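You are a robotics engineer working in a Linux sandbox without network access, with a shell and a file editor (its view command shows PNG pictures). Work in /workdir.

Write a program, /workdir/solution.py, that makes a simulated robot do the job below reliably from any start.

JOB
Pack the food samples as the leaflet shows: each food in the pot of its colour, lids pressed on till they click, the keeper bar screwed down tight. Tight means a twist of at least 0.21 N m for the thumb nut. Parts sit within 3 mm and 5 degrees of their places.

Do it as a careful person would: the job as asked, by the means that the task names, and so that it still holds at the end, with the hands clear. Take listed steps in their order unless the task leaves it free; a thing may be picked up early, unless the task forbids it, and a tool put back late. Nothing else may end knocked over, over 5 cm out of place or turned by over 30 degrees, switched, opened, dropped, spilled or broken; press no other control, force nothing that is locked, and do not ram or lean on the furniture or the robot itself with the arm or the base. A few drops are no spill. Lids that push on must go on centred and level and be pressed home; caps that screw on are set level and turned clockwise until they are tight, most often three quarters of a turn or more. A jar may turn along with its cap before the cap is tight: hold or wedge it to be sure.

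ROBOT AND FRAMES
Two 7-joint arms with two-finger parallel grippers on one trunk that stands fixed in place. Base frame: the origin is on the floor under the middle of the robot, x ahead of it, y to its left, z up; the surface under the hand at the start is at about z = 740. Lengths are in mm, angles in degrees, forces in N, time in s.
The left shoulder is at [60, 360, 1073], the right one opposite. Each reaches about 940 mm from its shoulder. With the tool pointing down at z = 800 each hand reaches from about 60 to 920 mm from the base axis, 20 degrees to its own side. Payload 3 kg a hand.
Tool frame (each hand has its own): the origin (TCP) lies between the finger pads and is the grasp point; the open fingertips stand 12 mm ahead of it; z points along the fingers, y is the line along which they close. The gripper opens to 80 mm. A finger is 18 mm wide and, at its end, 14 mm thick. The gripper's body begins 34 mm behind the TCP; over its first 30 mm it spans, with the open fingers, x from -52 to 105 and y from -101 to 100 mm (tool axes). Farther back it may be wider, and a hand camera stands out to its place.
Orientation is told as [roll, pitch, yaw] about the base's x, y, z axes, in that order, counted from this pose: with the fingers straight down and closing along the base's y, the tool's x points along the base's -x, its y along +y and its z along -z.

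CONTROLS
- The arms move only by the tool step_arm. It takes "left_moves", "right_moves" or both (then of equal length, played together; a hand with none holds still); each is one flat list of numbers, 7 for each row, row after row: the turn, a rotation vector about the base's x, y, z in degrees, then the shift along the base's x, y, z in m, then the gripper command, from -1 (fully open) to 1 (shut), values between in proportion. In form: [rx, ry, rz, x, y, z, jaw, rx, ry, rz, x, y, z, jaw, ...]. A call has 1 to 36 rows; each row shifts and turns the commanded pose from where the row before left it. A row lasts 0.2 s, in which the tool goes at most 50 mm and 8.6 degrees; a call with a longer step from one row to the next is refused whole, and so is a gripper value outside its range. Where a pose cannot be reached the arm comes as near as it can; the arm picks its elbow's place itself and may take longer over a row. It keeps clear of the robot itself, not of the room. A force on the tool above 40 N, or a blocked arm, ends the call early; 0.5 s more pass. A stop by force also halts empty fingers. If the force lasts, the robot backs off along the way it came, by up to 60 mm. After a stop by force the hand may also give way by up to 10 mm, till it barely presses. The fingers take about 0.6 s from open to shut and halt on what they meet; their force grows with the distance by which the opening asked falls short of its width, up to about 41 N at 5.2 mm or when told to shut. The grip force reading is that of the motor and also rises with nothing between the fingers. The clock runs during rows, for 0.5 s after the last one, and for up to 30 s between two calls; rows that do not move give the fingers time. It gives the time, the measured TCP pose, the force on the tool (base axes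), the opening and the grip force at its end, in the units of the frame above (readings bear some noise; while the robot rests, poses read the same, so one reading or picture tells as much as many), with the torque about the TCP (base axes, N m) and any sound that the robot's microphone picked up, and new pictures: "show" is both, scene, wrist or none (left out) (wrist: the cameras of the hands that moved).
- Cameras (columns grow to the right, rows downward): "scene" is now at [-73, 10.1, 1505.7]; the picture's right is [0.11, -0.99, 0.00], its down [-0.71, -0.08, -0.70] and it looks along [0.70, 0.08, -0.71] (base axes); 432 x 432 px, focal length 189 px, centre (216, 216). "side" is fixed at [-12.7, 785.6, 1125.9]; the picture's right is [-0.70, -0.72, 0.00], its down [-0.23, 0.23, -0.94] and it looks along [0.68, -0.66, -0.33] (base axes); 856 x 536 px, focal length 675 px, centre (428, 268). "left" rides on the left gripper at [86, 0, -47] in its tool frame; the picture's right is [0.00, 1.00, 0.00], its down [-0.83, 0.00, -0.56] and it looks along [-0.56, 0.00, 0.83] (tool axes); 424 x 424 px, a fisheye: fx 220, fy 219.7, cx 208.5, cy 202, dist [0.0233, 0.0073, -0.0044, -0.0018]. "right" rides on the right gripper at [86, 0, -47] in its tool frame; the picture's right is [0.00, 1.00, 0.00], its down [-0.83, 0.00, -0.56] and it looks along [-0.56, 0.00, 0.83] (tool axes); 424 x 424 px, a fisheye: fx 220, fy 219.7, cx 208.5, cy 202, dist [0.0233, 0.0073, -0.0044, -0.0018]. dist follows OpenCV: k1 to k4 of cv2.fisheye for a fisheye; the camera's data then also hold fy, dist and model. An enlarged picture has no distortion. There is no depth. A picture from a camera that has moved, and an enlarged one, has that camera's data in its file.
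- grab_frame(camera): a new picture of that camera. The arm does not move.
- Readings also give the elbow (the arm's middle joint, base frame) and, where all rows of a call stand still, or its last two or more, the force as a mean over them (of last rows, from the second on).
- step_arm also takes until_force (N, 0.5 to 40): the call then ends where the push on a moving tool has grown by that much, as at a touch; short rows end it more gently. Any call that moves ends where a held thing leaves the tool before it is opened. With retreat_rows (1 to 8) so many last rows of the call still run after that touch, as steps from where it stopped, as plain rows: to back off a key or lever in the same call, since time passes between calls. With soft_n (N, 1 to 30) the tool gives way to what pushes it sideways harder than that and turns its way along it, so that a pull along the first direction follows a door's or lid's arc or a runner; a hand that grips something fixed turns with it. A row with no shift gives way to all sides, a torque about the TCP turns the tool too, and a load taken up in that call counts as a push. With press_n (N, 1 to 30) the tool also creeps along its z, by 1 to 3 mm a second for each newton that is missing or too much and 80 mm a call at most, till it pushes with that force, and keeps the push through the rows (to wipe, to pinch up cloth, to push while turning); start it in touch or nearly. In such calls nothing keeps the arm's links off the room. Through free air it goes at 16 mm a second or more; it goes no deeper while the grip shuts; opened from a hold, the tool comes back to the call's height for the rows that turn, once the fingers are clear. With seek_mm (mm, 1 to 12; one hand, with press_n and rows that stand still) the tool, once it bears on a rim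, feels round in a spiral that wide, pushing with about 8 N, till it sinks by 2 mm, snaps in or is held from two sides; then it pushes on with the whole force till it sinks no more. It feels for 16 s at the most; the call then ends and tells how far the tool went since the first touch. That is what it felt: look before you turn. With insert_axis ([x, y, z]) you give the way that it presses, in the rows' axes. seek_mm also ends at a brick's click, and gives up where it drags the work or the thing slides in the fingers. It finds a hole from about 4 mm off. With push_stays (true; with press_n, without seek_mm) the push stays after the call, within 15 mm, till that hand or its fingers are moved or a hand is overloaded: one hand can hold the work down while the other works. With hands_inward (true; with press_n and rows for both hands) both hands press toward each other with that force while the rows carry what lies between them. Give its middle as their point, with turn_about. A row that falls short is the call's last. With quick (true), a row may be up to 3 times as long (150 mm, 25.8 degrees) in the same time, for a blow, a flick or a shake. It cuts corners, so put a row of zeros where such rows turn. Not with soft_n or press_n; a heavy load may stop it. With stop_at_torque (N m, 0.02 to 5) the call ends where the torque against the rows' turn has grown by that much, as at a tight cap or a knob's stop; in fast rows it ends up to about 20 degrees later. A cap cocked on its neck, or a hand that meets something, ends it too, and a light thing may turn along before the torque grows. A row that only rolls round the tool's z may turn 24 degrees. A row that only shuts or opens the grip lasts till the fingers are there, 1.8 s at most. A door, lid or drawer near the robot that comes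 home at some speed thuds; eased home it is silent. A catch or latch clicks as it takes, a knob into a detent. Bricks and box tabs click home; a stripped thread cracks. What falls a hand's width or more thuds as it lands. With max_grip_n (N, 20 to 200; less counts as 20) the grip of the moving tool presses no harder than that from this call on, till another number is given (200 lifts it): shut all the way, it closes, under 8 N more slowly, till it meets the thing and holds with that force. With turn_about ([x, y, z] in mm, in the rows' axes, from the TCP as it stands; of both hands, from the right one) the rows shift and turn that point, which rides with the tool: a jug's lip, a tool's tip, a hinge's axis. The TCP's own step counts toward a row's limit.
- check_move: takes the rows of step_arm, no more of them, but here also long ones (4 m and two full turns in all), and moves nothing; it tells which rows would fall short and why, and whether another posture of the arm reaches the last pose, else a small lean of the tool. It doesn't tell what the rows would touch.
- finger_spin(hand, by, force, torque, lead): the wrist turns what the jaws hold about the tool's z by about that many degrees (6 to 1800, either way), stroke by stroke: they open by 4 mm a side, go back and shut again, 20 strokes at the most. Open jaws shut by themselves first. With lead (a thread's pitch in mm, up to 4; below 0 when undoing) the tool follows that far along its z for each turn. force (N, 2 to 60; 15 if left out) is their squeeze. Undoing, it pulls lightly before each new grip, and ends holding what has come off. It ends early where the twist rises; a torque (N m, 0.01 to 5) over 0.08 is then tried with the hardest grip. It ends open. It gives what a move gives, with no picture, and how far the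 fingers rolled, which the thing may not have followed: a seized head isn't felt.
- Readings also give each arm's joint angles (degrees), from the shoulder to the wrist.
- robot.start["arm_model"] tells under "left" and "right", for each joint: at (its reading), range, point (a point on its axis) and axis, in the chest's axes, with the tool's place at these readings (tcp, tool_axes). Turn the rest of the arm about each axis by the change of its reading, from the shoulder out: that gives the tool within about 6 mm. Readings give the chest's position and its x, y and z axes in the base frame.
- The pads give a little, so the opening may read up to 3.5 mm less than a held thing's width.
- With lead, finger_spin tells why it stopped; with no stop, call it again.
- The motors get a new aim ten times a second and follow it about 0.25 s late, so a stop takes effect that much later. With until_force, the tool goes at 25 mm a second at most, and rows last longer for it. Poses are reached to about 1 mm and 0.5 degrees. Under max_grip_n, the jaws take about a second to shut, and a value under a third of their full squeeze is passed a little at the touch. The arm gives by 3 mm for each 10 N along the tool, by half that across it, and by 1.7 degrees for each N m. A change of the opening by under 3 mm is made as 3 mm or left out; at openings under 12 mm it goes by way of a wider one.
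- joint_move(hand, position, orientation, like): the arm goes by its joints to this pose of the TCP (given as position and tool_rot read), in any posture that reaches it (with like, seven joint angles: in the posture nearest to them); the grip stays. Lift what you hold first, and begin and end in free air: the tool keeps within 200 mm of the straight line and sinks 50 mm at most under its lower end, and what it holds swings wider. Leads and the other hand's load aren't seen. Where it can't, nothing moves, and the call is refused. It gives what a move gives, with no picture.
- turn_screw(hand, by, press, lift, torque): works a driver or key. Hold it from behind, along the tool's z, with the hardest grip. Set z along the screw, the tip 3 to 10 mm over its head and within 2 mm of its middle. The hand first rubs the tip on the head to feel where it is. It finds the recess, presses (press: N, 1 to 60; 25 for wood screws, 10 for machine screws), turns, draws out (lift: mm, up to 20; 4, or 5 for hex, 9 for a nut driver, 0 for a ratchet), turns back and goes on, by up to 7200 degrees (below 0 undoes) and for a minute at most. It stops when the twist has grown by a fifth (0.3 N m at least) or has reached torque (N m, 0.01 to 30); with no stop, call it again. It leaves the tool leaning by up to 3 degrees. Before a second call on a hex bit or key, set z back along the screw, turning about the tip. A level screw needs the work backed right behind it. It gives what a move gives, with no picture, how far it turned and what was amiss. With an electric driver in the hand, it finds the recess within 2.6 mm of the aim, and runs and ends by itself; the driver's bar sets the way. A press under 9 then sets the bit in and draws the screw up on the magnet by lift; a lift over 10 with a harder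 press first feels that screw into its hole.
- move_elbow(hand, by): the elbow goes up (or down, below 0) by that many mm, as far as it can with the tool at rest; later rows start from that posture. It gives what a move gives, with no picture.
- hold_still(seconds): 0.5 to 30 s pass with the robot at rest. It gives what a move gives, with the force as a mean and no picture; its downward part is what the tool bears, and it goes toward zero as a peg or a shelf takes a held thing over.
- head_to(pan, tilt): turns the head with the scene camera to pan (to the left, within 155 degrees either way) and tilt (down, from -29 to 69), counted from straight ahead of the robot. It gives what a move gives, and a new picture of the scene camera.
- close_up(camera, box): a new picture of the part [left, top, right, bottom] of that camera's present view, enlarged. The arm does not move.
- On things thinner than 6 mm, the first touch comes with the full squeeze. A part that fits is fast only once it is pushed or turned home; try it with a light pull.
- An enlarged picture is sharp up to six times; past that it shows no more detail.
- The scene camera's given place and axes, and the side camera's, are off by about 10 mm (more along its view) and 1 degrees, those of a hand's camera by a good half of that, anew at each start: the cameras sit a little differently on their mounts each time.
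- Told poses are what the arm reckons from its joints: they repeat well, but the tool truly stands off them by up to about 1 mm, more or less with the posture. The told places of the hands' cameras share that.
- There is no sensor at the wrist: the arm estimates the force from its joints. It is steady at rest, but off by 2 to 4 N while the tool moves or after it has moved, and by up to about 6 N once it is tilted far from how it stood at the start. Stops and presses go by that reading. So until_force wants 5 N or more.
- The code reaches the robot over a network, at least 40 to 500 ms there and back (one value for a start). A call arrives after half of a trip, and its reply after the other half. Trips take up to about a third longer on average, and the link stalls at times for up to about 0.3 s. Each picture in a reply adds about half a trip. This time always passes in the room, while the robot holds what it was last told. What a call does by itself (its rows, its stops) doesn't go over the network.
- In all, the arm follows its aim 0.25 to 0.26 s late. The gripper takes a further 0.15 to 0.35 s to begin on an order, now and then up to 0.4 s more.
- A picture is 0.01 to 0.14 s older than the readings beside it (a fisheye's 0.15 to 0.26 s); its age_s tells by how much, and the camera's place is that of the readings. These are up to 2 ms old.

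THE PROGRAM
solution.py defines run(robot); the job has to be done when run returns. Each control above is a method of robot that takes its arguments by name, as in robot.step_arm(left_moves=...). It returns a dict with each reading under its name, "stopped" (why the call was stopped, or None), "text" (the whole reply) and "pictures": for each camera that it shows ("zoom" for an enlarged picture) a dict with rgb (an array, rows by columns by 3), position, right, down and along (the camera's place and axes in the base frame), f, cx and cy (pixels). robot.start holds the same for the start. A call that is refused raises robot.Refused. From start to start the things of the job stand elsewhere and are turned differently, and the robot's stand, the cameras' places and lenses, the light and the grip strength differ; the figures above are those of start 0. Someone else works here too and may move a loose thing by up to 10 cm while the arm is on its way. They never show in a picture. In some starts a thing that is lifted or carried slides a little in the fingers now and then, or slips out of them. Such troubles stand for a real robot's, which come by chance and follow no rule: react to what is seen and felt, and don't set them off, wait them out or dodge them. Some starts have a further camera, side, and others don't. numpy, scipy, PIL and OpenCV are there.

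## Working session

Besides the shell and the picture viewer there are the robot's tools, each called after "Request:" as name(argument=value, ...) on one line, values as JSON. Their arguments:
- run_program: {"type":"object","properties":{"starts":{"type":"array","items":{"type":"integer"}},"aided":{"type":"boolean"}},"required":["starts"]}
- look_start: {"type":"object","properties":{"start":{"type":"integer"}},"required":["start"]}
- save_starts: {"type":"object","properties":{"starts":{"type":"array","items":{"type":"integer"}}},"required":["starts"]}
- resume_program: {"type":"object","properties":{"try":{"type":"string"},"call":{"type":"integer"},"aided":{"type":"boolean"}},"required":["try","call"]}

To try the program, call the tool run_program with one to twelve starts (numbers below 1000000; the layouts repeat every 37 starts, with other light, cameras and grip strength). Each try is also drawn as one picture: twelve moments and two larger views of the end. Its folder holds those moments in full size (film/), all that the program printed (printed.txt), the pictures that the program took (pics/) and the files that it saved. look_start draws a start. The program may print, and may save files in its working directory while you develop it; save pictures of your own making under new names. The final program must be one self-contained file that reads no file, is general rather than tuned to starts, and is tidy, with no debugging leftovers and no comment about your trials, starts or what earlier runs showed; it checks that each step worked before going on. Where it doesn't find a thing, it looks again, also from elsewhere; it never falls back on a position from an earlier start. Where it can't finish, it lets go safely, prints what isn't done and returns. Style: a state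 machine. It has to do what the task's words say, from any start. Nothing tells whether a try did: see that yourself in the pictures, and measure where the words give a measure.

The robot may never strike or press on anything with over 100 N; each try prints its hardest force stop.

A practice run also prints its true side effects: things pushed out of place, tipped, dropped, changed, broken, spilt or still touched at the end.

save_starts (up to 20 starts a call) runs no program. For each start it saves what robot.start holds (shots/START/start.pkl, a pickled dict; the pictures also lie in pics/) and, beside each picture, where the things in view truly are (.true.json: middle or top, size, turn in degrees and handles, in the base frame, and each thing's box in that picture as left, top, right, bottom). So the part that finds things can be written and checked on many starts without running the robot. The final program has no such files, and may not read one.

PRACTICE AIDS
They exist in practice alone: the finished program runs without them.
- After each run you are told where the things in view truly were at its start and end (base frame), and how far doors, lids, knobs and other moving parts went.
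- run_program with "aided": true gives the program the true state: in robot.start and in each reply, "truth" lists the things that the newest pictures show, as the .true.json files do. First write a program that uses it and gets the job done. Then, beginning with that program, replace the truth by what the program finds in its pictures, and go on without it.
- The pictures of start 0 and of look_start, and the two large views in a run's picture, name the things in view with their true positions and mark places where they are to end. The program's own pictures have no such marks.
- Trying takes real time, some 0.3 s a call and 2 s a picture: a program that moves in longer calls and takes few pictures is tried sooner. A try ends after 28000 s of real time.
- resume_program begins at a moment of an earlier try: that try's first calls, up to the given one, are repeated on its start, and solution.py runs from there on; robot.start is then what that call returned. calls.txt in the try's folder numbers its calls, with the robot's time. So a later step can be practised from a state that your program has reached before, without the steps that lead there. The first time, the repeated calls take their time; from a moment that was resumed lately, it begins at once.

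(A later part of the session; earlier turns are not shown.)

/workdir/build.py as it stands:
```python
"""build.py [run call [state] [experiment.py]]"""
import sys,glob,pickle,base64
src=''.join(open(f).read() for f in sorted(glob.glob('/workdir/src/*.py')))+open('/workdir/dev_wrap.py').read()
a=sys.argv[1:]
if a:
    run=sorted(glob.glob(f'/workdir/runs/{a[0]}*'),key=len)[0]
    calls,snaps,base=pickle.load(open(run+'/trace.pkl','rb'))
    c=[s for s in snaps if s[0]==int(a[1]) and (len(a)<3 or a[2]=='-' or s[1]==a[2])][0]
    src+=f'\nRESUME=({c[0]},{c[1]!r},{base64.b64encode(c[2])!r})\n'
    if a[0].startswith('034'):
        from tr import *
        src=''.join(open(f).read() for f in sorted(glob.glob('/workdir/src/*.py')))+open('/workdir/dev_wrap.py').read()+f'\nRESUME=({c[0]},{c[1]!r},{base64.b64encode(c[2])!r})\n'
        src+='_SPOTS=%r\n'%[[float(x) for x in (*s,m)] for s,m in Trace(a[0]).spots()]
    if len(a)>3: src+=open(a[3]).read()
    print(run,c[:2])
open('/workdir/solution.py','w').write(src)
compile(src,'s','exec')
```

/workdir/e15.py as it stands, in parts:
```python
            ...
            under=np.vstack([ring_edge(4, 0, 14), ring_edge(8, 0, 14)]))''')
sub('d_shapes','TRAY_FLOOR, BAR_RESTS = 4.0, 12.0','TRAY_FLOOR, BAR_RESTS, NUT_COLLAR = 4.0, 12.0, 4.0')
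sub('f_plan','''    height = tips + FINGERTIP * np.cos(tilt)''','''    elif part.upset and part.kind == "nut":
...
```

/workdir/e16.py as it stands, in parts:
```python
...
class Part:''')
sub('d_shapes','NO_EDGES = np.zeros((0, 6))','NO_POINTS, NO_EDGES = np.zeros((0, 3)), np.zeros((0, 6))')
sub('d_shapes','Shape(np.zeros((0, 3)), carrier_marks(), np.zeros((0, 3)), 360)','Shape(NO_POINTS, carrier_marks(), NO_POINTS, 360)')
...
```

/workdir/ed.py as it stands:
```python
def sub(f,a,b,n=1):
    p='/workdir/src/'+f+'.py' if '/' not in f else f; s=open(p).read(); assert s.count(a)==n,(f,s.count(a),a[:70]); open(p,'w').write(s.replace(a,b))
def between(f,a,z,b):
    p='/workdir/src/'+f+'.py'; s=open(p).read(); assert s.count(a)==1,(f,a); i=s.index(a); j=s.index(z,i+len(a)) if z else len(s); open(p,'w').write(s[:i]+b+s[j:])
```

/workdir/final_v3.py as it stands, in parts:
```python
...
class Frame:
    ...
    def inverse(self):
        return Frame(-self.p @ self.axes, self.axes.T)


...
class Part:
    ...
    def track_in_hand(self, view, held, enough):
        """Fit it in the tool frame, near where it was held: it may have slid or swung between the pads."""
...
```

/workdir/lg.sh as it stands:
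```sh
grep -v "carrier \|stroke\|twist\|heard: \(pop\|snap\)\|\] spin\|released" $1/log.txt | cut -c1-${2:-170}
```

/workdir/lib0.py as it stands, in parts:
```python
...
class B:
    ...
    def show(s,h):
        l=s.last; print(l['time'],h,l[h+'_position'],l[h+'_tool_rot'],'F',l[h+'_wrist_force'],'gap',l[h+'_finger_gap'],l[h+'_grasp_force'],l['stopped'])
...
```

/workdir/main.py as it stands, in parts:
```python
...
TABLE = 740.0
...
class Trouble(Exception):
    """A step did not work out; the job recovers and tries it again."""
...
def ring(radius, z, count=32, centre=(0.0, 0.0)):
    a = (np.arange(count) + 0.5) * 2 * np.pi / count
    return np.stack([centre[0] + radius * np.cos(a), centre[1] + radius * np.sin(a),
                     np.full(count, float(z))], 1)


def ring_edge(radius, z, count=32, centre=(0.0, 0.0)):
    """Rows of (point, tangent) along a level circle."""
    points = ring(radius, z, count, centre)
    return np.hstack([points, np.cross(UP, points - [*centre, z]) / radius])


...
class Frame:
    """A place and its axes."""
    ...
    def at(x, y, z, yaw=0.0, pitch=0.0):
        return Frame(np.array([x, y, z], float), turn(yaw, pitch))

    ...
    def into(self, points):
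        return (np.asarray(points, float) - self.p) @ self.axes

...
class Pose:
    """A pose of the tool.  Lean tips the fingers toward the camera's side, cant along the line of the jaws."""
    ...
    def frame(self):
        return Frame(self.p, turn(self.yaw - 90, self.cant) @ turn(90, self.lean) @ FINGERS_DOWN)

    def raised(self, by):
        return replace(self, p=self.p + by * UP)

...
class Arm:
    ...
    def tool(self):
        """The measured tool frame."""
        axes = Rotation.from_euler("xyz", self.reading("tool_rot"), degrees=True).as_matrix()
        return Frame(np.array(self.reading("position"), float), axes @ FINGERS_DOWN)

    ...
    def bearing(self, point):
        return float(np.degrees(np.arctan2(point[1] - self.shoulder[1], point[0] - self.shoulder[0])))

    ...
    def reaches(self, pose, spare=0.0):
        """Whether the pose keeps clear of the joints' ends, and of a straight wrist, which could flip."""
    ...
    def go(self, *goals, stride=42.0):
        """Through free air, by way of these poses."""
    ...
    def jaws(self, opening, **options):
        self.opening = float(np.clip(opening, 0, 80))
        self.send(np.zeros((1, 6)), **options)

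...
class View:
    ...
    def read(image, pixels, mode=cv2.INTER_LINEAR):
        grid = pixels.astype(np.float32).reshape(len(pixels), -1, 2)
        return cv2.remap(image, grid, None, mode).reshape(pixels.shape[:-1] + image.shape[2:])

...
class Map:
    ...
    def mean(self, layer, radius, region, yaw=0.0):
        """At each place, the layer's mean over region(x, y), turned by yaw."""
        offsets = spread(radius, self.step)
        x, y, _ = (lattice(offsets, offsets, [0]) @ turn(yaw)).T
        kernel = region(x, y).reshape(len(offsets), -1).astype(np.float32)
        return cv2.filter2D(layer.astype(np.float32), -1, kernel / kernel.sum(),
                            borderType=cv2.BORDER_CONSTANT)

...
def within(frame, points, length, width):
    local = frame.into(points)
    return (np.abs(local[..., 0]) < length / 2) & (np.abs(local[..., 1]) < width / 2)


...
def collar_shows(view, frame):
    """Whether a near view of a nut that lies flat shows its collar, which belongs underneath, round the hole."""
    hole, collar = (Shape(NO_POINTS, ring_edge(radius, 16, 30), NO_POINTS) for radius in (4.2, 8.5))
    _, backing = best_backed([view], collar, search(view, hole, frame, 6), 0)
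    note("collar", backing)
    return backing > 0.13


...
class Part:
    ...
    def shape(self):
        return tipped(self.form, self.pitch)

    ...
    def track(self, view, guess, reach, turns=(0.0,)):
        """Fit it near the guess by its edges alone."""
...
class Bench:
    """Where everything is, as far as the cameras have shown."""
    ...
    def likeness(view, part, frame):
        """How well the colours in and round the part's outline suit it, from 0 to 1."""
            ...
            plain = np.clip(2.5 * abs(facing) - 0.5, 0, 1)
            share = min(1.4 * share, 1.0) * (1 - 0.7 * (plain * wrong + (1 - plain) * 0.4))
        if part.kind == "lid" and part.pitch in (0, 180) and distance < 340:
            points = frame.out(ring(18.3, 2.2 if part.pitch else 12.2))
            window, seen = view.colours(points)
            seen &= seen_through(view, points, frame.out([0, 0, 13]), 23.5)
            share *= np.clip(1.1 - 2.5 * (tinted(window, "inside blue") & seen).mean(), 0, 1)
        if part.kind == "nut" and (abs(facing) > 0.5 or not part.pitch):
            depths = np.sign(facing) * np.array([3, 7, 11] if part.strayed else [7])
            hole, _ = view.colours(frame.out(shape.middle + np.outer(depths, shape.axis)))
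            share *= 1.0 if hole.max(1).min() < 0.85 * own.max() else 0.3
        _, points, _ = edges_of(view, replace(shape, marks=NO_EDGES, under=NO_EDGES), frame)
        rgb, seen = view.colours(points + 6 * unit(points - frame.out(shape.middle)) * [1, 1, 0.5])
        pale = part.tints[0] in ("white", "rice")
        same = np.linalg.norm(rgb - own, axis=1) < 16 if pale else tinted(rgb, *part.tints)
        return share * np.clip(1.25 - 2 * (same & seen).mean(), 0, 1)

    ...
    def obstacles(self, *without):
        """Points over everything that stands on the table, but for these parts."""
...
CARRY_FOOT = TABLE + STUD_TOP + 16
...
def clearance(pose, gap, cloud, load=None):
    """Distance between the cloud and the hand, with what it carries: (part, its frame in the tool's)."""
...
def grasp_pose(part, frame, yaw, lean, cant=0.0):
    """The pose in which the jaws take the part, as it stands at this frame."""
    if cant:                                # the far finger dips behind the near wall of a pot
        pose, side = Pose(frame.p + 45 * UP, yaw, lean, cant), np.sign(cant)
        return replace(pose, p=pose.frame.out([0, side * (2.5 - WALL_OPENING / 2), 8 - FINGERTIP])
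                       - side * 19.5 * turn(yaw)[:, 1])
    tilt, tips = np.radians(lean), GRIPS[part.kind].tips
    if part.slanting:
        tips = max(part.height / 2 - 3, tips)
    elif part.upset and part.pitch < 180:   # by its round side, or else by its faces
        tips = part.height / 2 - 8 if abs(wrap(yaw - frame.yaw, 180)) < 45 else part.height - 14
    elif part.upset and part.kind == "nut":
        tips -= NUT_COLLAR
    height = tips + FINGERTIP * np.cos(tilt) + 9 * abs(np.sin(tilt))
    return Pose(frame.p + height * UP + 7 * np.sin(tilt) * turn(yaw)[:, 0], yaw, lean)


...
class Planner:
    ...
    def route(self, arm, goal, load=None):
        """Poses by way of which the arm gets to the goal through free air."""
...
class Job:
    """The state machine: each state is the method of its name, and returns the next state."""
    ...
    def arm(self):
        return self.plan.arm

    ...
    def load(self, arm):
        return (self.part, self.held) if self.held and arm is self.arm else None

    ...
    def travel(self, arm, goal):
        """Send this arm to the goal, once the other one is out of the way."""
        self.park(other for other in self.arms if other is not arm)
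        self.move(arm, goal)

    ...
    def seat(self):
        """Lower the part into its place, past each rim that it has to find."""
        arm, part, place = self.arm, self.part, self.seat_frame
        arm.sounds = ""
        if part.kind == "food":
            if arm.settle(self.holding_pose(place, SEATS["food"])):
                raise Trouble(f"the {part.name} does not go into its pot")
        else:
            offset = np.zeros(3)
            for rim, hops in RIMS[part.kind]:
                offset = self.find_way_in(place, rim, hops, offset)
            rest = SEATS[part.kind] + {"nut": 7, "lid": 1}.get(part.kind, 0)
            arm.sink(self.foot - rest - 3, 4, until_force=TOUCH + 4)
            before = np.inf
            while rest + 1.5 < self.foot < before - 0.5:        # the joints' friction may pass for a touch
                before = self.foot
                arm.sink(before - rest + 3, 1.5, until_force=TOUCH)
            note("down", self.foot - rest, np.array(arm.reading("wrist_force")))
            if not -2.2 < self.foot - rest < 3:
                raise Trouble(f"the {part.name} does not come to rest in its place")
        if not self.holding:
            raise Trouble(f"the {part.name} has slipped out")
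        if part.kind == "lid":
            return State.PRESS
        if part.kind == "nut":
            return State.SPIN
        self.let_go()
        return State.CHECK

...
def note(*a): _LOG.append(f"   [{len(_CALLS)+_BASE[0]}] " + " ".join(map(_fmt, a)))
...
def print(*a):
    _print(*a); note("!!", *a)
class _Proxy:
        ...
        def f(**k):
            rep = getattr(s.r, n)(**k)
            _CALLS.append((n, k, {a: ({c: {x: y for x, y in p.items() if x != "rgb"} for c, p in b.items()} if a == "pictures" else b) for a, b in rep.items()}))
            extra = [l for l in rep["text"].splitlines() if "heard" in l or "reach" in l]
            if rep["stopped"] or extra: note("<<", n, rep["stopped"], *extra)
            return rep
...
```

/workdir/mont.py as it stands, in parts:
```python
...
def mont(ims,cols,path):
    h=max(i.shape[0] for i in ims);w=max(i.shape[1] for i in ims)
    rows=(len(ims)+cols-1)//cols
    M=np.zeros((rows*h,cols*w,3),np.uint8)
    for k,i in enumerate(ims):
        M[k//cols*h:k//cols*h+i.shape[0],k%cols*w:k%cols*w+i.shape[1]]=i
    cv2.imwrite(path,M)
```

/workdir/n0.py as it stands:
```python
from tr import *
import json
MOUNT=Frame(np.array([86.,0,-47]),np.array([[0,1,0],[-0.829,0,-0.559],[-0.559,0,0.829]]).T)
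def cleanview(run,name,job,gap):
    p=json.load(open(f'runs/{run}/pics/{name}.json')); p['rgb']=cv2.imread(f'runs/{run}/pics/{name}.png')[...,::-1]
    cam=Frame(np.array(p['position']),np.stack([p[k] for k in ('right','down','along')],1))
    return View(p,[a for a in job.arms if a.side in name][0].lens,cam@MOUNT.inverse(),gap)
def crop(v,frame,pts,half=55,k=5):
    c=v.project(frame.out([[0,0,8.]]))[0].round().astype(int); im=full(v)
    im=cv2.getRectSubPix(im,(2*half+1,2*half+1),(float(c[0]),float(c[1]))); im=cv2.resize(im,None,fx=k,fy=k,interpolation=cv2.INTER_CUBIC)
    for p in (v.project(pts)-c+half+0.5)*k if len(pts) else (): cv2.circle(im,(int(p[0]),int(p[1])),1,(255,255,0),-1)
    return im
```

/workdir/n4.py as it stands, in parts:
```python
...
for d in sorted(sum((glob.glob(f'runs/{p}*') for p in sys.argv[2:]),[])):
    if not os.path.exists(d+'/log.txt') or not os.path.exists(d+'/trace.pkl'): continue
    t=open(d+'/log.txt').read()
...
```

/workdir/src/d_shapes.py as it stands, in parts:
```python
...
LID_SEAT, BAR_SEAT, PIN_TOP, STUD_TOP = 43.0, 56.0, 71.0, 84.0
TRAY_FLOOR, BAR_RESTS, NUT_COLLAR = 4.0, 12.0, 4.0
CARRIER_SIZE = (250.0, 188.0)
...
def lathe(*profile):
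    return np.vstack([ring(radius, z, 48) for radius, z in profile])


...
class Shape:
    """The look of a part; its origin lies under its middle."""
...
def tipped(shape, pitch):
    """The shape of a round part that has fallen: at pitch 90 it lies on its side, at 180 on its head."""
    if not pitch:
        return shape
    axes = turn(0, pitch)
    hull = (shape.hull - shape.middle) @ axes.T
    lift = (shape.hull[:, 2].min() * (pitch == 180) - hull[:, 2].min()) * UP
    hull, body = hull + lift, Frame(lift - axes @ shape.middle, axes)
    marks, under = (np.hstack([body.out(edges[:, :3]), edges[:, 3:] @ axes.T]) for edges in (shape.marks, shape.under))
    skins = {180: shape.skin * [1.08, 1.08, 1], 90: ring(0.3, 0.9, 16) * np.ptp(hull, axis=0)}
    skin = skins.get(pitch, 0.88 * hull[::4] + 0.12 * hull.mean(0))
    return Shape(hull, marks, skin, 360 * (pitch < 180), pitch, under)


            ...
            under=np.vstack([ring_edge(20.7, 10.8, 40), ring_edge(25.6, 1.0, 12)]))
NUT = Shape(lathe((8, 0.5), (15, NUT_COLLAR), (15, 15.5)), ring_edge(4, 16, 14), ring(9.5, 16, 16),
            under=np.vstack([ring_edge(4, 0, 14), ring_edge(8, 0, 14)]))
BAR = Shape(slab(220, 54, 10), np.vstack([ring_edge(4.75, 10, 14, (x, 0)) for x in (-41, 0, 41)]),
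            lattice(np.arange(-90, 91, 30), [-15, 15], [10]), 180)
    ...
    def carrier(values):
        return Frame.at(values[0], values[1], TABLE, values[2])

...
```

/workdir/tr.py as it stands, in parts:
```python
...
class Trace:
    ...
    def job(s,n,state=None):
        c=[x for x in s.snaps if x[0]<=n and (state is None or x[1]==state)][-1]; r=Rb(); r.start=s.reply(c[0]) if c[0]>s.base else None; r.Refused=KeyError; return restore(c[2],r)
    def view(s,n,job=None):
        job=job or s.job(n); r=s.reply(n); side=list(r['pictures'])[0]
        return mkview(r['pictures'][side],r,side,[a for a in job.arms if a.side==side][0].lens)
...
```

View /workdir/v.png

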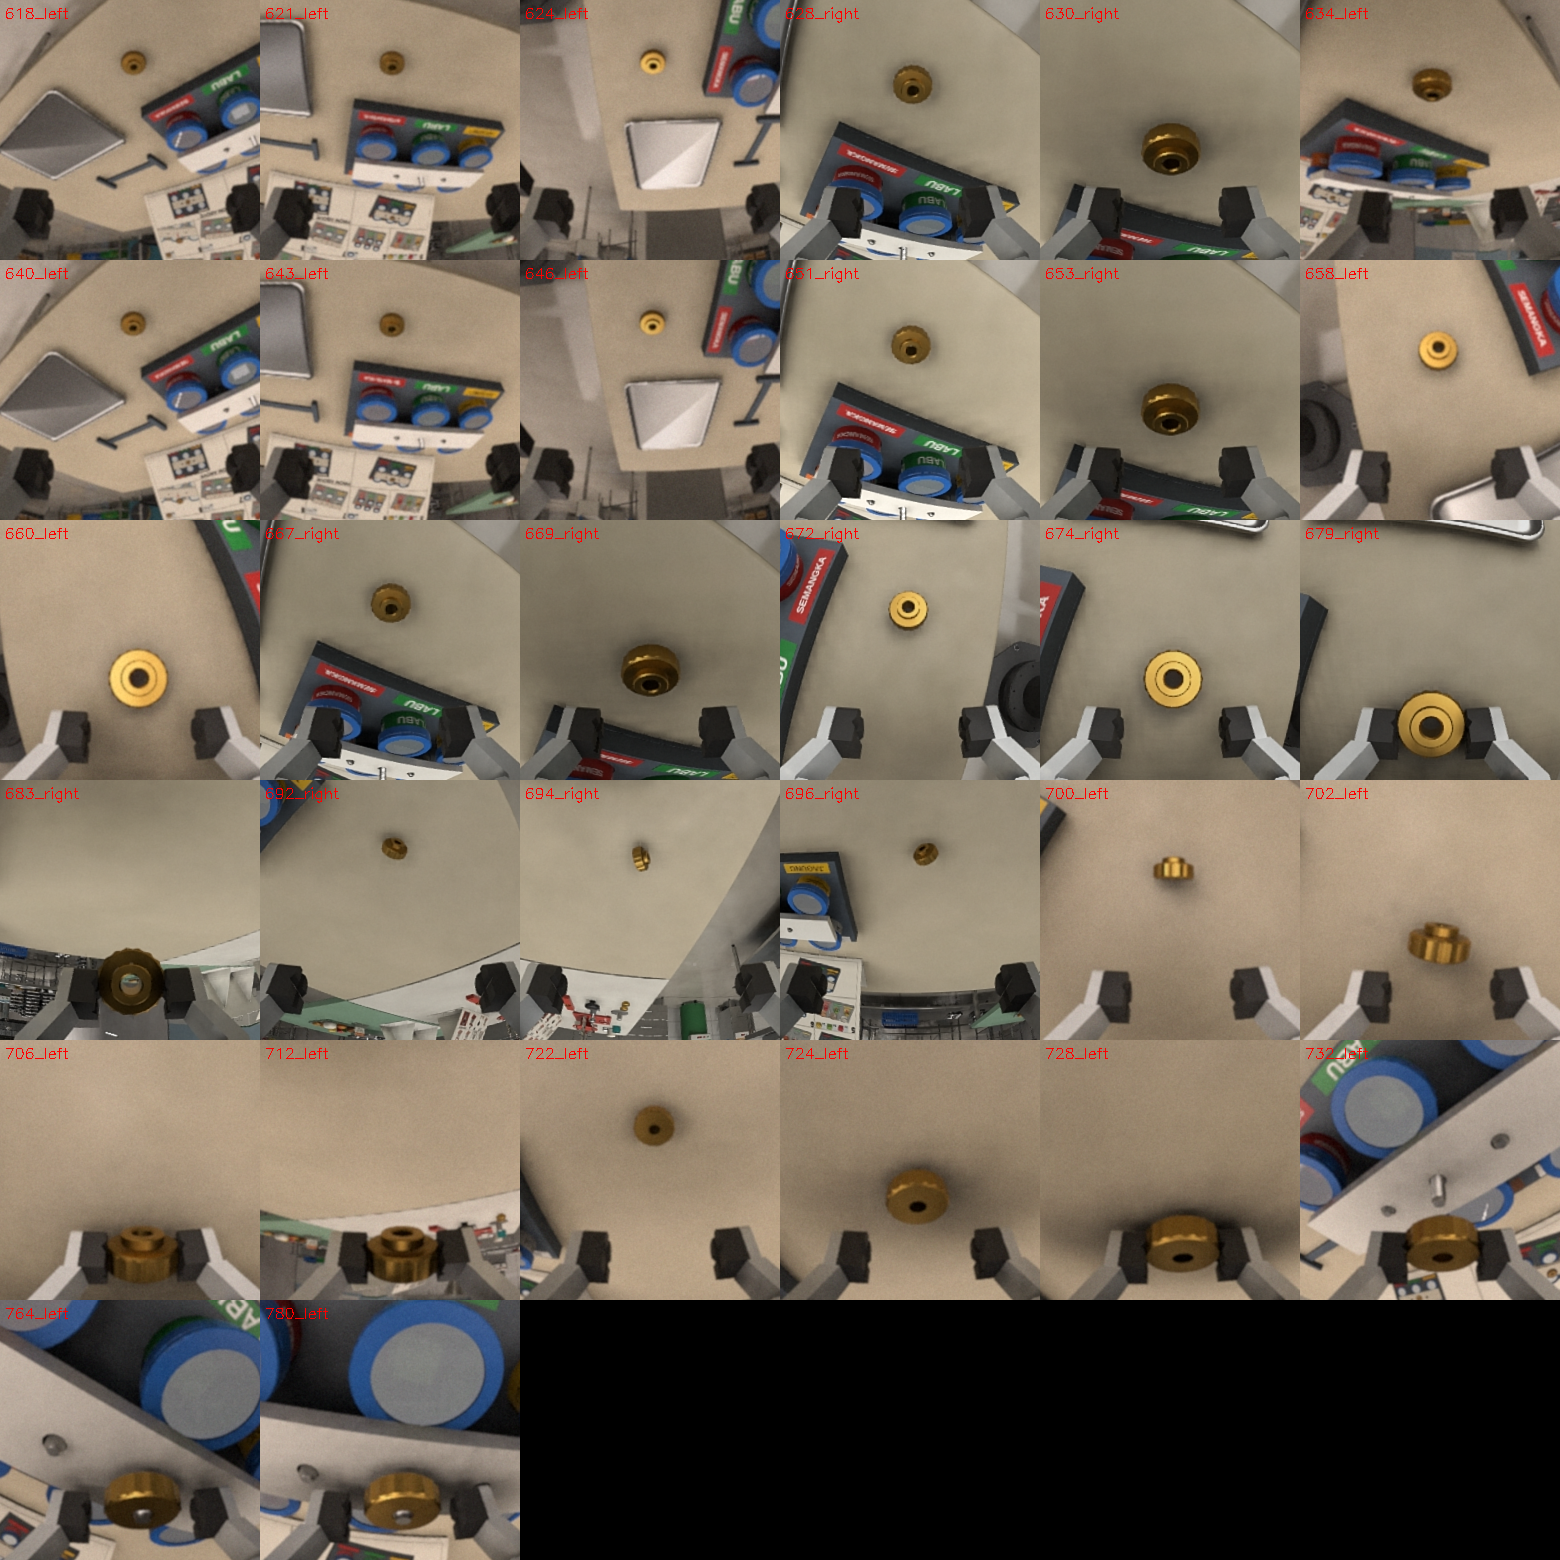

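```bash
cd /workdir && cat > n7.py <<'E'
from n0 import *
T=Trace('087'); F=[(T.view(n),Frame.at(529,-7.5,TABLE)) for n in (543,545,549,566,570,588,593,595,604,607,609,613)]
F+=[(v,g) for tag,v,g in pickle.load(open('nutup.pkl','rb')) if tag=='053 157 560']
U=[(v,g) for tag,v,g in pickle.load(open('nutup.pkl','rb')) if tag not in('053 157 560','045 t74 501','067 192 864')][::3]
def mk(R,zb,zt,rc,rh): return Shape(lathe((rc,0.5),(R,zb),(R,zt)),ring_edge(4,16,14),ring(9.5,16,16),under=np.vstack([ring_edge(rh,0,14),ring_edge(rc,0,14)]))
def ev(s,D,pitch):
    p=Part('n','nut',s,'brass',pitch=pitch); return np.array([p.track(v,g,5).support for v,g in D])
for a in [(15,4,15.5,8,4),(15.3,4,15.5,8,4),(15.3,4.5,15.5,8,4),(15.3,5,15.5,8,4),(15.3,5,15.5,8.5,4),(15.3,5,15.5,8.5,4.3),(15.3,5,15.5,8.8,4.3),(15.3,5.5,15.5,8.8,4.3),(15.5,5,15.5,8.8,4.3),(15.5,5.5,15.5,8.8,4.3),(15.5,5.5,15,8.8,4.3),(15.3,5,15,8.8,4.3),(15,4.5,15.5,8.8,4.3),(15,4,15.5,8.8,4.3)]:
    s=mk(*a); f=ev(s,F,180); u=ev(s,U,0); print(a,f,round(f.mean(),2),'up',round(u.mean(),2),round(u.min(),2))
p=Part('n','nut',NUT,'brass',pitch=180,strayed=True); ims=[]
for v,g in F[:12]:
    fit=p.track(v,g,5); ims.append(show(v,p.shape,fit.frame,250,f'{fit.support:.2f} {Bench.likeness(v,p,fit.frame):.2f}'))
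mont(ims,6,'v.png')
E
python3 n7.py
```

```text
(15, 4, 15.5, 8, 4) [0.86 0.64 0.51 0.61 0.61 0.69 0.83 0.68 0.69 0.7  0.71 0.78 0.62] 0.69 up 0.79 0.71
(15.3, 4, 15.5, 8, 4) [0.65 0.58 0.57 0.56 0.57 0.58 0.67 0.68 0.57 0.63 0.68 0.7  0.55] 0.61 up 0.74 0.67
(15.3, 4.5, 15.5, 8, 4) [0.82 0.79 0.58 0.64 0.61 0.68 0.65 0.64 0.65 0.67 0.75 0.67 0.56] 0.67 up 0.78 0.67
(15.3, 5, 15.5, 8, 4) [0.86 0.9  0.6  0.87 0.63 0.86 0.77 0.7  0.89 0.73 0.75 0.76 0.74] 0.77 up 0.91 0.84
(15.3, 5, 15.5, 8.5, 4) [0.89 0.87 0.64 0.77 0.62 0.86 0.63 0.77 0.86 0.71 0.82 0.79 0.76] 0.77 up 0.91 0.84
(15.3, 5, 15.5, 8.5, 4.3) [0.89 0.82 0.67 0.83 0.64 0.82 0.65 0.8  0.82 0.69 0.83 0.82 0.76] 0.77 up 0.91 0.84
(15.3, 5, 15.5, 8.8, 4.3) [0.89 0.83 0.68 0.79 0.64 0.85 0.69 0.77 0.79 0.68 0.85 0.82 0.77] 0.77 up 0.91 0.84
(15.3, 5.5, 15.5, 8.8, 4.3) [0.93 0.88 0.82 0.85 0.75 0.87 0.65 0.8  0.87 0.69 0.85 0.86 0.88] 0.82 up 0.95 0.89
(15.5, 5, 15.5, 8.8, 4.3) [0.74 0.71 0.63 0.68 0.57 0.69 0.6  0.79 0.73 0.63 0.8  0.71 0.69] 0.69 up 0.8 0.66
(15.5, 5.5, 15.5, 8.8, 4.3) [0.85 0.83 0.74 0.81 0.65 0.83 0.55 0.77 0.86 0.64 0.83 0.74 0.73] 0.76 up 0.94 0.76
(15.5, 5.5, 15, 8.8, 4.3) [0.94 0.86 0.8  0.86 0.79 0.9  0.65 0.8  0.86 0.68 0.86 0.8  0.92] 0.82 up 0.97 0.91
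(15.3, 5, 15, 8.8, 4.3) [0.94 0.92 0.79 0.89 0.77 0.94 0.63 0.8  0.93 0.7  0.83 0.87 0.95] 0.84 up 0.93 0.89
(15, 4.5, 15.5, 8.8, 4.3) [0.9  0.9  0.64 0.88 0.67 0.88 0.67 0.75 0.89 0.74 0.86 0.87 0.81] 0.8 up 0.88 0.81
(15, 4, 15.5, 8.8, 4.3) [0.92 0.71 0.62 0.74 0.61 0.77 0.64 0.76 0.74 0.71 0.86 0.88 0.8 ] 0.75 up 0.79 0.71
```

View /workdir/v.png

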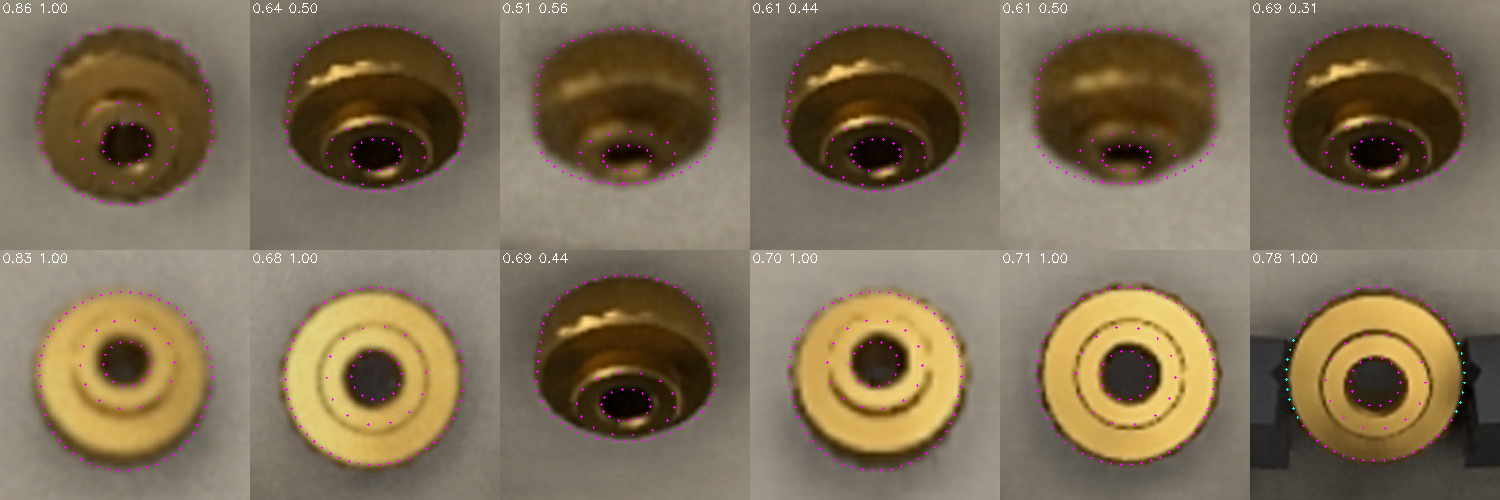

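```bash
cd /workdir && cat > n8.py <<'E'
from n0 import *
import re
if not os.path.exists('nutpairs.pkl'):
    out=[]
    for d in sorted(glob.glob('runs/0[4-8]*')):
        if not os.path.exists(d+'/log.txt') or not os.path.exists(d+'/trace.pkl') or d[5:8] in('087',): continue
        t=open(d+'/log.txt').read()
        m=re.findall(r'\[(\d+)\] sight thumb nut \[.*\n.*GRASP.*\n\s+\[(\d+)\] support \S+ \d+\n\s+\[\d+\] sight thumb nut \[(.*?)\].*\n.*gripped.*\n\s+\[(\d+)\] held',t)[:1]
        try:
            T=Trace(d[5:])
            for h,n,p,k in m: out.append((d[5:8]+' '+d[-3:],[T.view(int(x)) for x in (h,n,k)],Frame.at(*map(float,p.split()))))
        except Exception as e: pass
    pickle.dump(out,open('nutpairs.pkl','wb'))
P=pickle.load(open('nutpairs.pkl','rb')); print(len(P))
T=Trace('087'); F=[(T.view(n),Frame.at(529,-7.5,TABLE)) for n in (543,545,549,566,570,588,593,595,604,607,609,613)]
def mk(R,zb,zt,r0,rc=9,rh=4.8): return Shape(lathe((rc-.3,0.5),(R,zb),(R,zt)),ring_edge(r0,16,14),ring(9.5,16,16),under=np.vstack([ring_edge(rh,0,14),ring_edge(rc,0,14)]))
for a in [(15,4,15.5,4),(15,6,16,4),(15,5.5,15.5,4),(15,6,15.5,4),(15.2,6,15.5,4),(15.2,6.4,15.6,4),(15.2,5.5,15.3,4),(15.4,6,15.3,4),(15.2,6,15.5,4.3),(15.2,6,15.5,4.3,8.7,4.5)]:
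    s=mk(*a); p=Part('n','nut',s,'brass'); S=[];X=[]
    for tag,vs,g in P:
        fs=[p.track(v,g,4) for v in vs]; S.append([f.support for f in fs]); x=[vs[2].tool.into(f.frame.p)[0] for f in fs]; X.append([x[0]-x[1],x[2]-x[1],x[1]-vs[2].tool.into(g.p)[0]])
    q=replace(p,pitch=180); f=np.array([q.track(v,g,5).support for v,g in F])
    print(a,'sup',np.mean(S,0),'hover-near,hand-near,near-old',np.median(X,0),np.std(X,0),'flip',round(f.mean(),2),round(f.min(),2))
E
python3 n8.py
```

```text
43
(15, 4, 15.5, 4) sup [0.92 0.78 0.87] hover-near,hand-near,near-old [ 0.23 -0.86  0.  ] [0.3  0.65 0.01] flip 0.72 0.54
(15, 6, 16, 4) sup [0.94 0.9  0.96] hover-near,hand-near,near-old [ 0.   -0.3   0.73] [0.24 0.63 0.11] flip 0.79 0.7
(15, 5.5, 15.5, 4) sup [0.93 0.89 0.97] hover-near,hand-near,near-old [ 0.24 -0.39  0.26] [0.26 0.63 0.09] flip 0.78 0.71
(15, 6, 15.5, 4) sup [0.93 0.87 0.88] hover-near,hand-near,near-old [ 0.22 -0.28  0.37] [0.32 0.75 0.1 ] flip 0.79 0.73
(15.2, 6, 15.5, 4) sup [0.98 0.94 0.96] hover-near,hand-near,near-old [ 0.16 -0.36  0.43] [0.27 0.69 0.09] flip 0.83 0.7
(15.2, 6.4, 15.6, 4) sup [0.98 0.94 0.85] hover-near,hand-near,near-old [ 0.07 -0.72  0.63] [0.3  0.75 0.09] flip 0.83 0.69
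(15.2, 5.5, 15.3, 4) sup [0.98 0.93 0.97] hover-near,hand-near,near-old [ 0.31 -0.43  0.15] [0.25 0.47 0.09] flip 0.82 0.69
(15.4, 6, 15.3, 4) sup [0.99 0.97 0.97] hover-near,hand-near,near-old [ 0.22 -0.37  0.31] [0.26 0.55 0.09] flip 0.82 0.68
(15.2, 6, 15.5, 4.3) sup [0.97 0.94 0.94] hover-near,hand-near,near-old [ 0.19 -0.5   0.43] [0.25 0.74 0.09] flip 0.83 0.7
(15.2, 6, 15.5, 4.3, 8.7, 4.5) sup [0.97 0.94 0.94] hover-near,hand-near,near-old [ 0.19 -0.39  0.43] [0.27 0.59 0.08] flip 0.83 0.69
```

```bash
cd /workdir && cat > e17.py <<'E'
from ed import *
between('d_shapes','NUT = Shape(','BAR = Shape(','''NUT = Shape(lathe((8.6, 0.5), (15.3, 6), (15.3, 15.4)), ring_edge(4, 16, 14), ring(9.5, 16, 16),
            under=np.vstack([ring_edge(4.6, 0, 14), ring_edge(8.8, 0, 14)]))
''')
sub('d_shapes','TRAY_FLOOR, BAR_RESTS, NUT_COLLAR = 4.0, 12.0, 4.0','TRAY_FLOOR, BAR_RESTS = 4.0, 12.0')
sub('d_shapes','''    skins = {180: shape.skin * [1.08, 1.08, 1], 90: ring(0.3, 0.9, 16) * np.ptp(hull, axis=0)}
''','''    skins = {90: ring(0.3, 0.9, 16) * np.ptp(hull, axis=0),
             180: shape.skin * ([1.25, 1.25, 0.5] if shape is NUT else [1.08, 1.08, 1])}
''')
sub('f_plan','''    elif part.upset and part.kind == "nut":
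        tips -= NUT_COLLAR
''','''    elif part.upset and part.kind == "nut":     # its rim is lower by the collar
        tips -= 4
''')
sub('e_bench','for radius in (4.2, 8.5)','for radius in (4.3, 8.7)')
sub('e_bench','[3, 7, 11] if part.strayed','[2, 7, 12] if part.strayed')
E
python3 e17.py; cat > solution.py <<'E'
def run(robot):
    s=robot.start
    print(s["stopped"], s["left_position"], s["left_tool_rot"], s["left_wrist_force"], s["left_torque"], s["left_finger_gap"], s["left_joint angles"])
    r=robot.step_arm(left_moves=[0,0,0,0,0,0,1]*3, show="both")
    print(r["left_position"], r["left_tool_rot"], r["left_wrist_force"], [t for t in r["truth"] if "carrier" in str(t) or "nut" in str(t) or "bar" in str(t)])
    robot.close_up(camera="left", box=[150,230,270,350])
    for k in range(6):
        r=robot.step_arm(left_moves=[0,0,0,0,0,-0.001,1]+[0,0,0,0,0,0,1]*2)
        print(r["left_position"], r["left_tool_rot"], r["left_wrist_force"])
    robot.close_up(camera="left", box=[150,230,270,350])
E
python3 - <<'E'
import sys; sys.path.insert(0,'/workdir')
from tr import *
T=Trace('086_start213')
for n in range(521,530):
    r=T.calls[n-1][2]; print(n,r['stopped'],r['left_position'],r['left_tool_rot'],r['left_wrist_force'])
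E
```

```text
521 None [645.7, 83.4, 859.5] [0.0, 0.2, -30.0] [0.3, -1.9, 0.9]
522 None [646.4, 82.6, 851.5] [0.0, -0.5, -30.0] [0.1, -2.3, 0.7]
523 None [646.3, 83.2, 845.5] [0.0, 0.2, -30.5] [-1.5, -1.8, -0.1]
524 None [645.2, 83.1, 845.2] [0.4, -0.2, -30.0] [-1.2, -1.8, 0.1]
525 None [646.5, 82.4, 846.3] [-0.3, -0.1, -30.5] [-0.9, -2.3, -1.2]
526 None [646.6, 82.3, 839.3] [-0.3, -0.1, -30.5] [0.6, -1.2, 0.6]
527 None [646.7, 82.3, 835.9] [-0.3, -0.1, -30.5] [1.7, -1.6, 0.2]
528 stopped in row 3 (left hand): the force on the tool changed by as much as was asked; the commanded pose now lies on the row's line, as far along as the tool got [645.8, 82.4, 832.6] [-0.3, -0.1, -30.5] [-0.1, -1.2, -0.6]
529 None [645.6, 82.7, 830.7] [-0.1, -0.5, 149.8] [0.5, -0.2, -0.2]
```

Request:
resume_program(try="085_start213", call=552, aided=true)

```text
start 213: the program ran to its end; ended at 1072 s after 9 calls; force stops 0; side effects: keep nut is still touched; picture: runs/088_start213/film.png
truly, at the start (base frame, mm): sample carrier middle [645.0, 83.0, 782.0], turned -10.0 degrees; white sample pot middle [732.0, 370.0, 762.0], turned -97.0 degrees; rice ball middle [492.0, -280.0, 756.0], turned -85.0 degrees; brown sample pot middle [466.0, 419.0, 762.0], turned 144.0 degrees; chicken bite middle [572.0, -219.0, 755.0], turned -71.0 degrees; orange sample pot middle [771.0, 494.0, 762.0], turned -175.0 degrees; carrot round middle [514.0, -137.0, 755.0], turned -99.0 degrees; yellow sample pot middle [888.0, 307.0, 762.0], turned -139.0 degrees; small corn round middle [503.0, -208.0, 754.0], turned -92.0 degrees; green sample pot middle [601.0, 476.0, 762.0], turned -135.0 degrees; chayote cube middle [583.0, -147.0, 755.0], turned -78.0 degrees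; red sample pot middle [653.0, 362.0, 762.0], turned 22.0 degrees; watermelon cube middle [562.0, -290.0, 755.0], turned -64.0 degrees; keeper bar middle [734.0, -177.0, 757.0], turned -78.0 degrees; pot lid middle [559.0, 361.0, 747.0], turned -144.0 degrees; pot lid middle [474.0, 300.0, 747.0], turned -88.0 degrees
truly, at the end (base frame, mm): sample carrier middle [644.0, 83.0, 782.0], turned -10.0 degrees; white sample pot middle [571.0, 143.0, 769.0], turned -107.0 degrees; rice ball middle [572.0, 142.0, 763.0], turned -83.0 degrees; brown sample pot middle [654.0, 129.0, 769.0], turned -174.0 degrees; chicken bite middle [651.0, 128.0, 762.0], turned -1.0 degrees; orange sample pot middle [734.0, 113.0, 769.0], turned 179.0 degrees; carrot round middle [734.0, 114.0, 762.0], turned -89.0 degrees; yellow sample pot middle [556.0, 53.0, 769.0], turned -156.0 degrees; small corn round middle [555.0, 54.0, 761.0], turned -78.0 degrees; green sample pot middle [637.0, 38.0, 769.0], turned 161.0 degrees; chayote cube middle [636.0, 38.0, 762.0], turned -99.0 degrees; red sample pot middle [718.0, 24.0, 769.0], turned 15.0 degrees; watermelon cube middle [717.0, 25.0, 762.0], turned -103.0 degrees; keeper bar middle [645.0, 84.0, 801.0], turned -10.0 degrees; pot lid middle [637.0, 38.0, 790.0], turned 180.0 degrees; pot lid middle [718.0, 24.0, 790.0], turned -86.0 degrees
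stopped in row 4 (left hand): the force on the tool changed by as much as was asked; the commanded pose now lies on the row's line, as far along as the tool got [644.8, 83.3, 832.1] [0.1, 0.0, -30.4] [2.0, -2.3, -0.1] [0.28, 0.1, 0.04] 28.6 [19.2, 35.7, 6.5, 104.9, -6.1, 39.8, -1.2]
[644.8, 83.4, 832.1] [0.1, -0.1, -30.4] [5.8, -4.3, -1.5] [{'name': 'sample carrier', 'centre': [644.0, 83.0, 782.0], 'size': [250.0, 188.0, 84.0], 'yaw': -10.0, 'tilt': 0, 'foot_top_z': [740.0, 824.0]}, {'name': 'keeper bar', 'centre': [645.0, 84.0, 801.0], 'size': [220.0, 54.0, 10.0], 'yaw': -10.0, 'tilt': 0, 'foot_top_z': [796.0, 806.0]}]
[644.8, 83.4, 832.1] [0.1, -0.1, -30.4] [5.1, -3.9, 0.4]
[644.8, 83.4, 832.1] [0.1, -0.1, -30.4] [4.4, -3.4, 2.4]
[644.8, 83.4, 832.1] [0.1, -0.1, -30.4] [3.4, -2.9, 4.4]
[644.8, 83.4, 832.1] [0.0, -0.1, -30.4] [2.6, -2.5, 6.4]
[644.8, 83.3, 832.1] [0.0, -0.1, -30.4] [1.8, -1.9, 8.4]
[644.8, 83.3, 832.1] [0.0, -0.1, -30.4] [0.8, -1.7, 10.4]
```

```bash
cd /workdir && cp final_v3.py solution.py && cat > n9.py <<'E'
from n0 import *
import re
j=Trace('086_start213').job(512,'CHOOSE')
OLD=Shape(lathe((15, 4), (15, 15.5)), ring_edge(4, 16, 14), ring(9.5, 16, 16))
C=[]
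for a,bs in (('563_left',('567_left','612_left')),('723_left',('728_left','773_left')),('799_right',('803_right',))):
    for b in bs: C.append(('213 '+b,cleanview('085_start213',a,j,28.6),cleanview('085_start213',b,j,28.6)))
if not os.path.exists('nuthand.pkl'):
    out=[]
    for d in sorted(glob.glob('runs/0[4-8]*')):
        if not os.path.exists(d+'/log.txt') or not os.path.exists(d+'/trace.pkl') or d[5:8] in('087',): continue
        m=re.findall(r'sight thumb nut.*\n.*gripped.*\n\s+\[(\d+)\] held.*\n.*CARRY.*\n\s+\[(\d+)\] in hand',open(d+'/log.txt').read())[:1]
        try:
            T=Trace(d[5:])
            for a,b in m: out.append((d[5:8]+' '+d[-3:],T.view(int(a)),T.view(int(b))))
        except Exception as e: pass
    pickle.dump(out,open('nuthand.pkl','wb'))
C+=pickle.load(open('nuthand.pkl','rb')); A=[]
for tag,a,b in C:
    row=[]
    for s in (OLD,NUT):
        p=Part('n','nut',s,'brass'); held=a.tool.inverse()@p.track(a,Frame.at(*a.tool.out([0,0,19])[:2],TABLE,a.tool.yaw),4).frame
        f=p.track_in_hand(a,held,0.0); g=p.track_in_hand(b,f.frame,0.8*f.support); sl=g.frame@f.frame.inverse()
        row.append([*(sl.out(held.p)-held.p),np.degrees(Rotation.from_matrix(sl.axes).magnitude()),f.support,g.support])
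    row=np.array(row); A.append(row)
    if tag.startswith('213') or np.linalg.norm(row[:,:3],axis=1).max()>1.3 or row[:,3].max()>2.3: print(tag,row[0],row[1])
print(len(A),np.mean(A,0),np.std(A,0),sep='\n')
E
python3 n9.py
```

```text
213 567_left [-0.05  0.05  0.01  0.4   0.9   0.87] [-0.38 -0.06  0.24  0.19  0.98  0.94]
213 612_left [ 2.11 -0.1  -1.22  3.57  0.9   0.86] [ 1.23 -0.08 -0.43  1.87  0.98  0.98]
213 728_left [-1.54 -0.16  0.87  2.11  0.98  0.82] [-0.02 -0.05 -0.04  0.06  1.    0.88]
213 773_left [-0.14 -0.12 -0.38  1.27  0.98  0.88] [-0.35 -0.01 -0.24  1.14  1.    0.92]
213 803_right [-0.04  0.04  0.    0.47  0.98  0.92] [-0.43  0.08  0.27  0.05  1.    1.  ]
044 t32 [-1.03 -0.24  0.83  1.37  0.96  0.96] [-0.4  -0.22  0.39  0.53  1.    0.98]Traceback (most recent call last):
  File "/workdir/n9.py", line 27, in <module>
    print(len(A),np.mean(A,0),np.std(A,0),sep='\n')
    ~~~~~^^^^^^^^^^^^^^^^^^^^^^^^^^^^^^^^^^^^^^^^^^
TypeError: print() got an unexpected keyword argument 'sep'
```

```bash
cd /workdir && cat > e18.py <<'E'
from ed import *
sub('g_job','''            if not -2.2 < self.foot - rest < 3:
''','''            if abs(self.foot - rest - 0.4) > (4.0 if part.kind == "nut" else 2.6):
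''')
E
python3 e18.py; cat > xnut.py <<'E'

_spin=Job.spin; _n=[0]; _rng=np.random.default_rng(int(time.time()*1000)%10**6)
def _sp(self):
    if _n[0]>=3: return _spin(self)
    _n[0]+=1; arm=self.arm
    arm.go(arm.pose.raised(CARRY_FOOT-TABLE-self.foot),stride=8)
    c=self.bench.carrier.p; cloud=self.bench.obstacles(self.part)
    for _ in range(400):
        p=c+np.array([_rng.uniform(-200,20),_rng.uniform(-230,300),_rng.uniform(90,120)])
        pose=Pose(p,arm.bearing(p)+_rng.uniform(-120,120),_rng.choice([65,75,85]))
        if p[0]>440 and not within(self.bench.carrier,p,270,210) and arm.reaches(pose) and clearance(pose,44,cloud)>15 and self.planner.route(arm,pose,self.load(arm)): break
    note('DROP',pose); self.travel(arm,pose); arm.jaws(arm.gap+10); arm.jaws(0)
    self.setbacks=self.attempts=0; self.planner.failed=[]
    raise Trouble('dropped')
Job.spin=_sp
E
python3 build.py && cat xnut.py >> solution.py && python3 -c "compile(open('solution.py').read(),'s','exec')"
```

```text
(no output)
```

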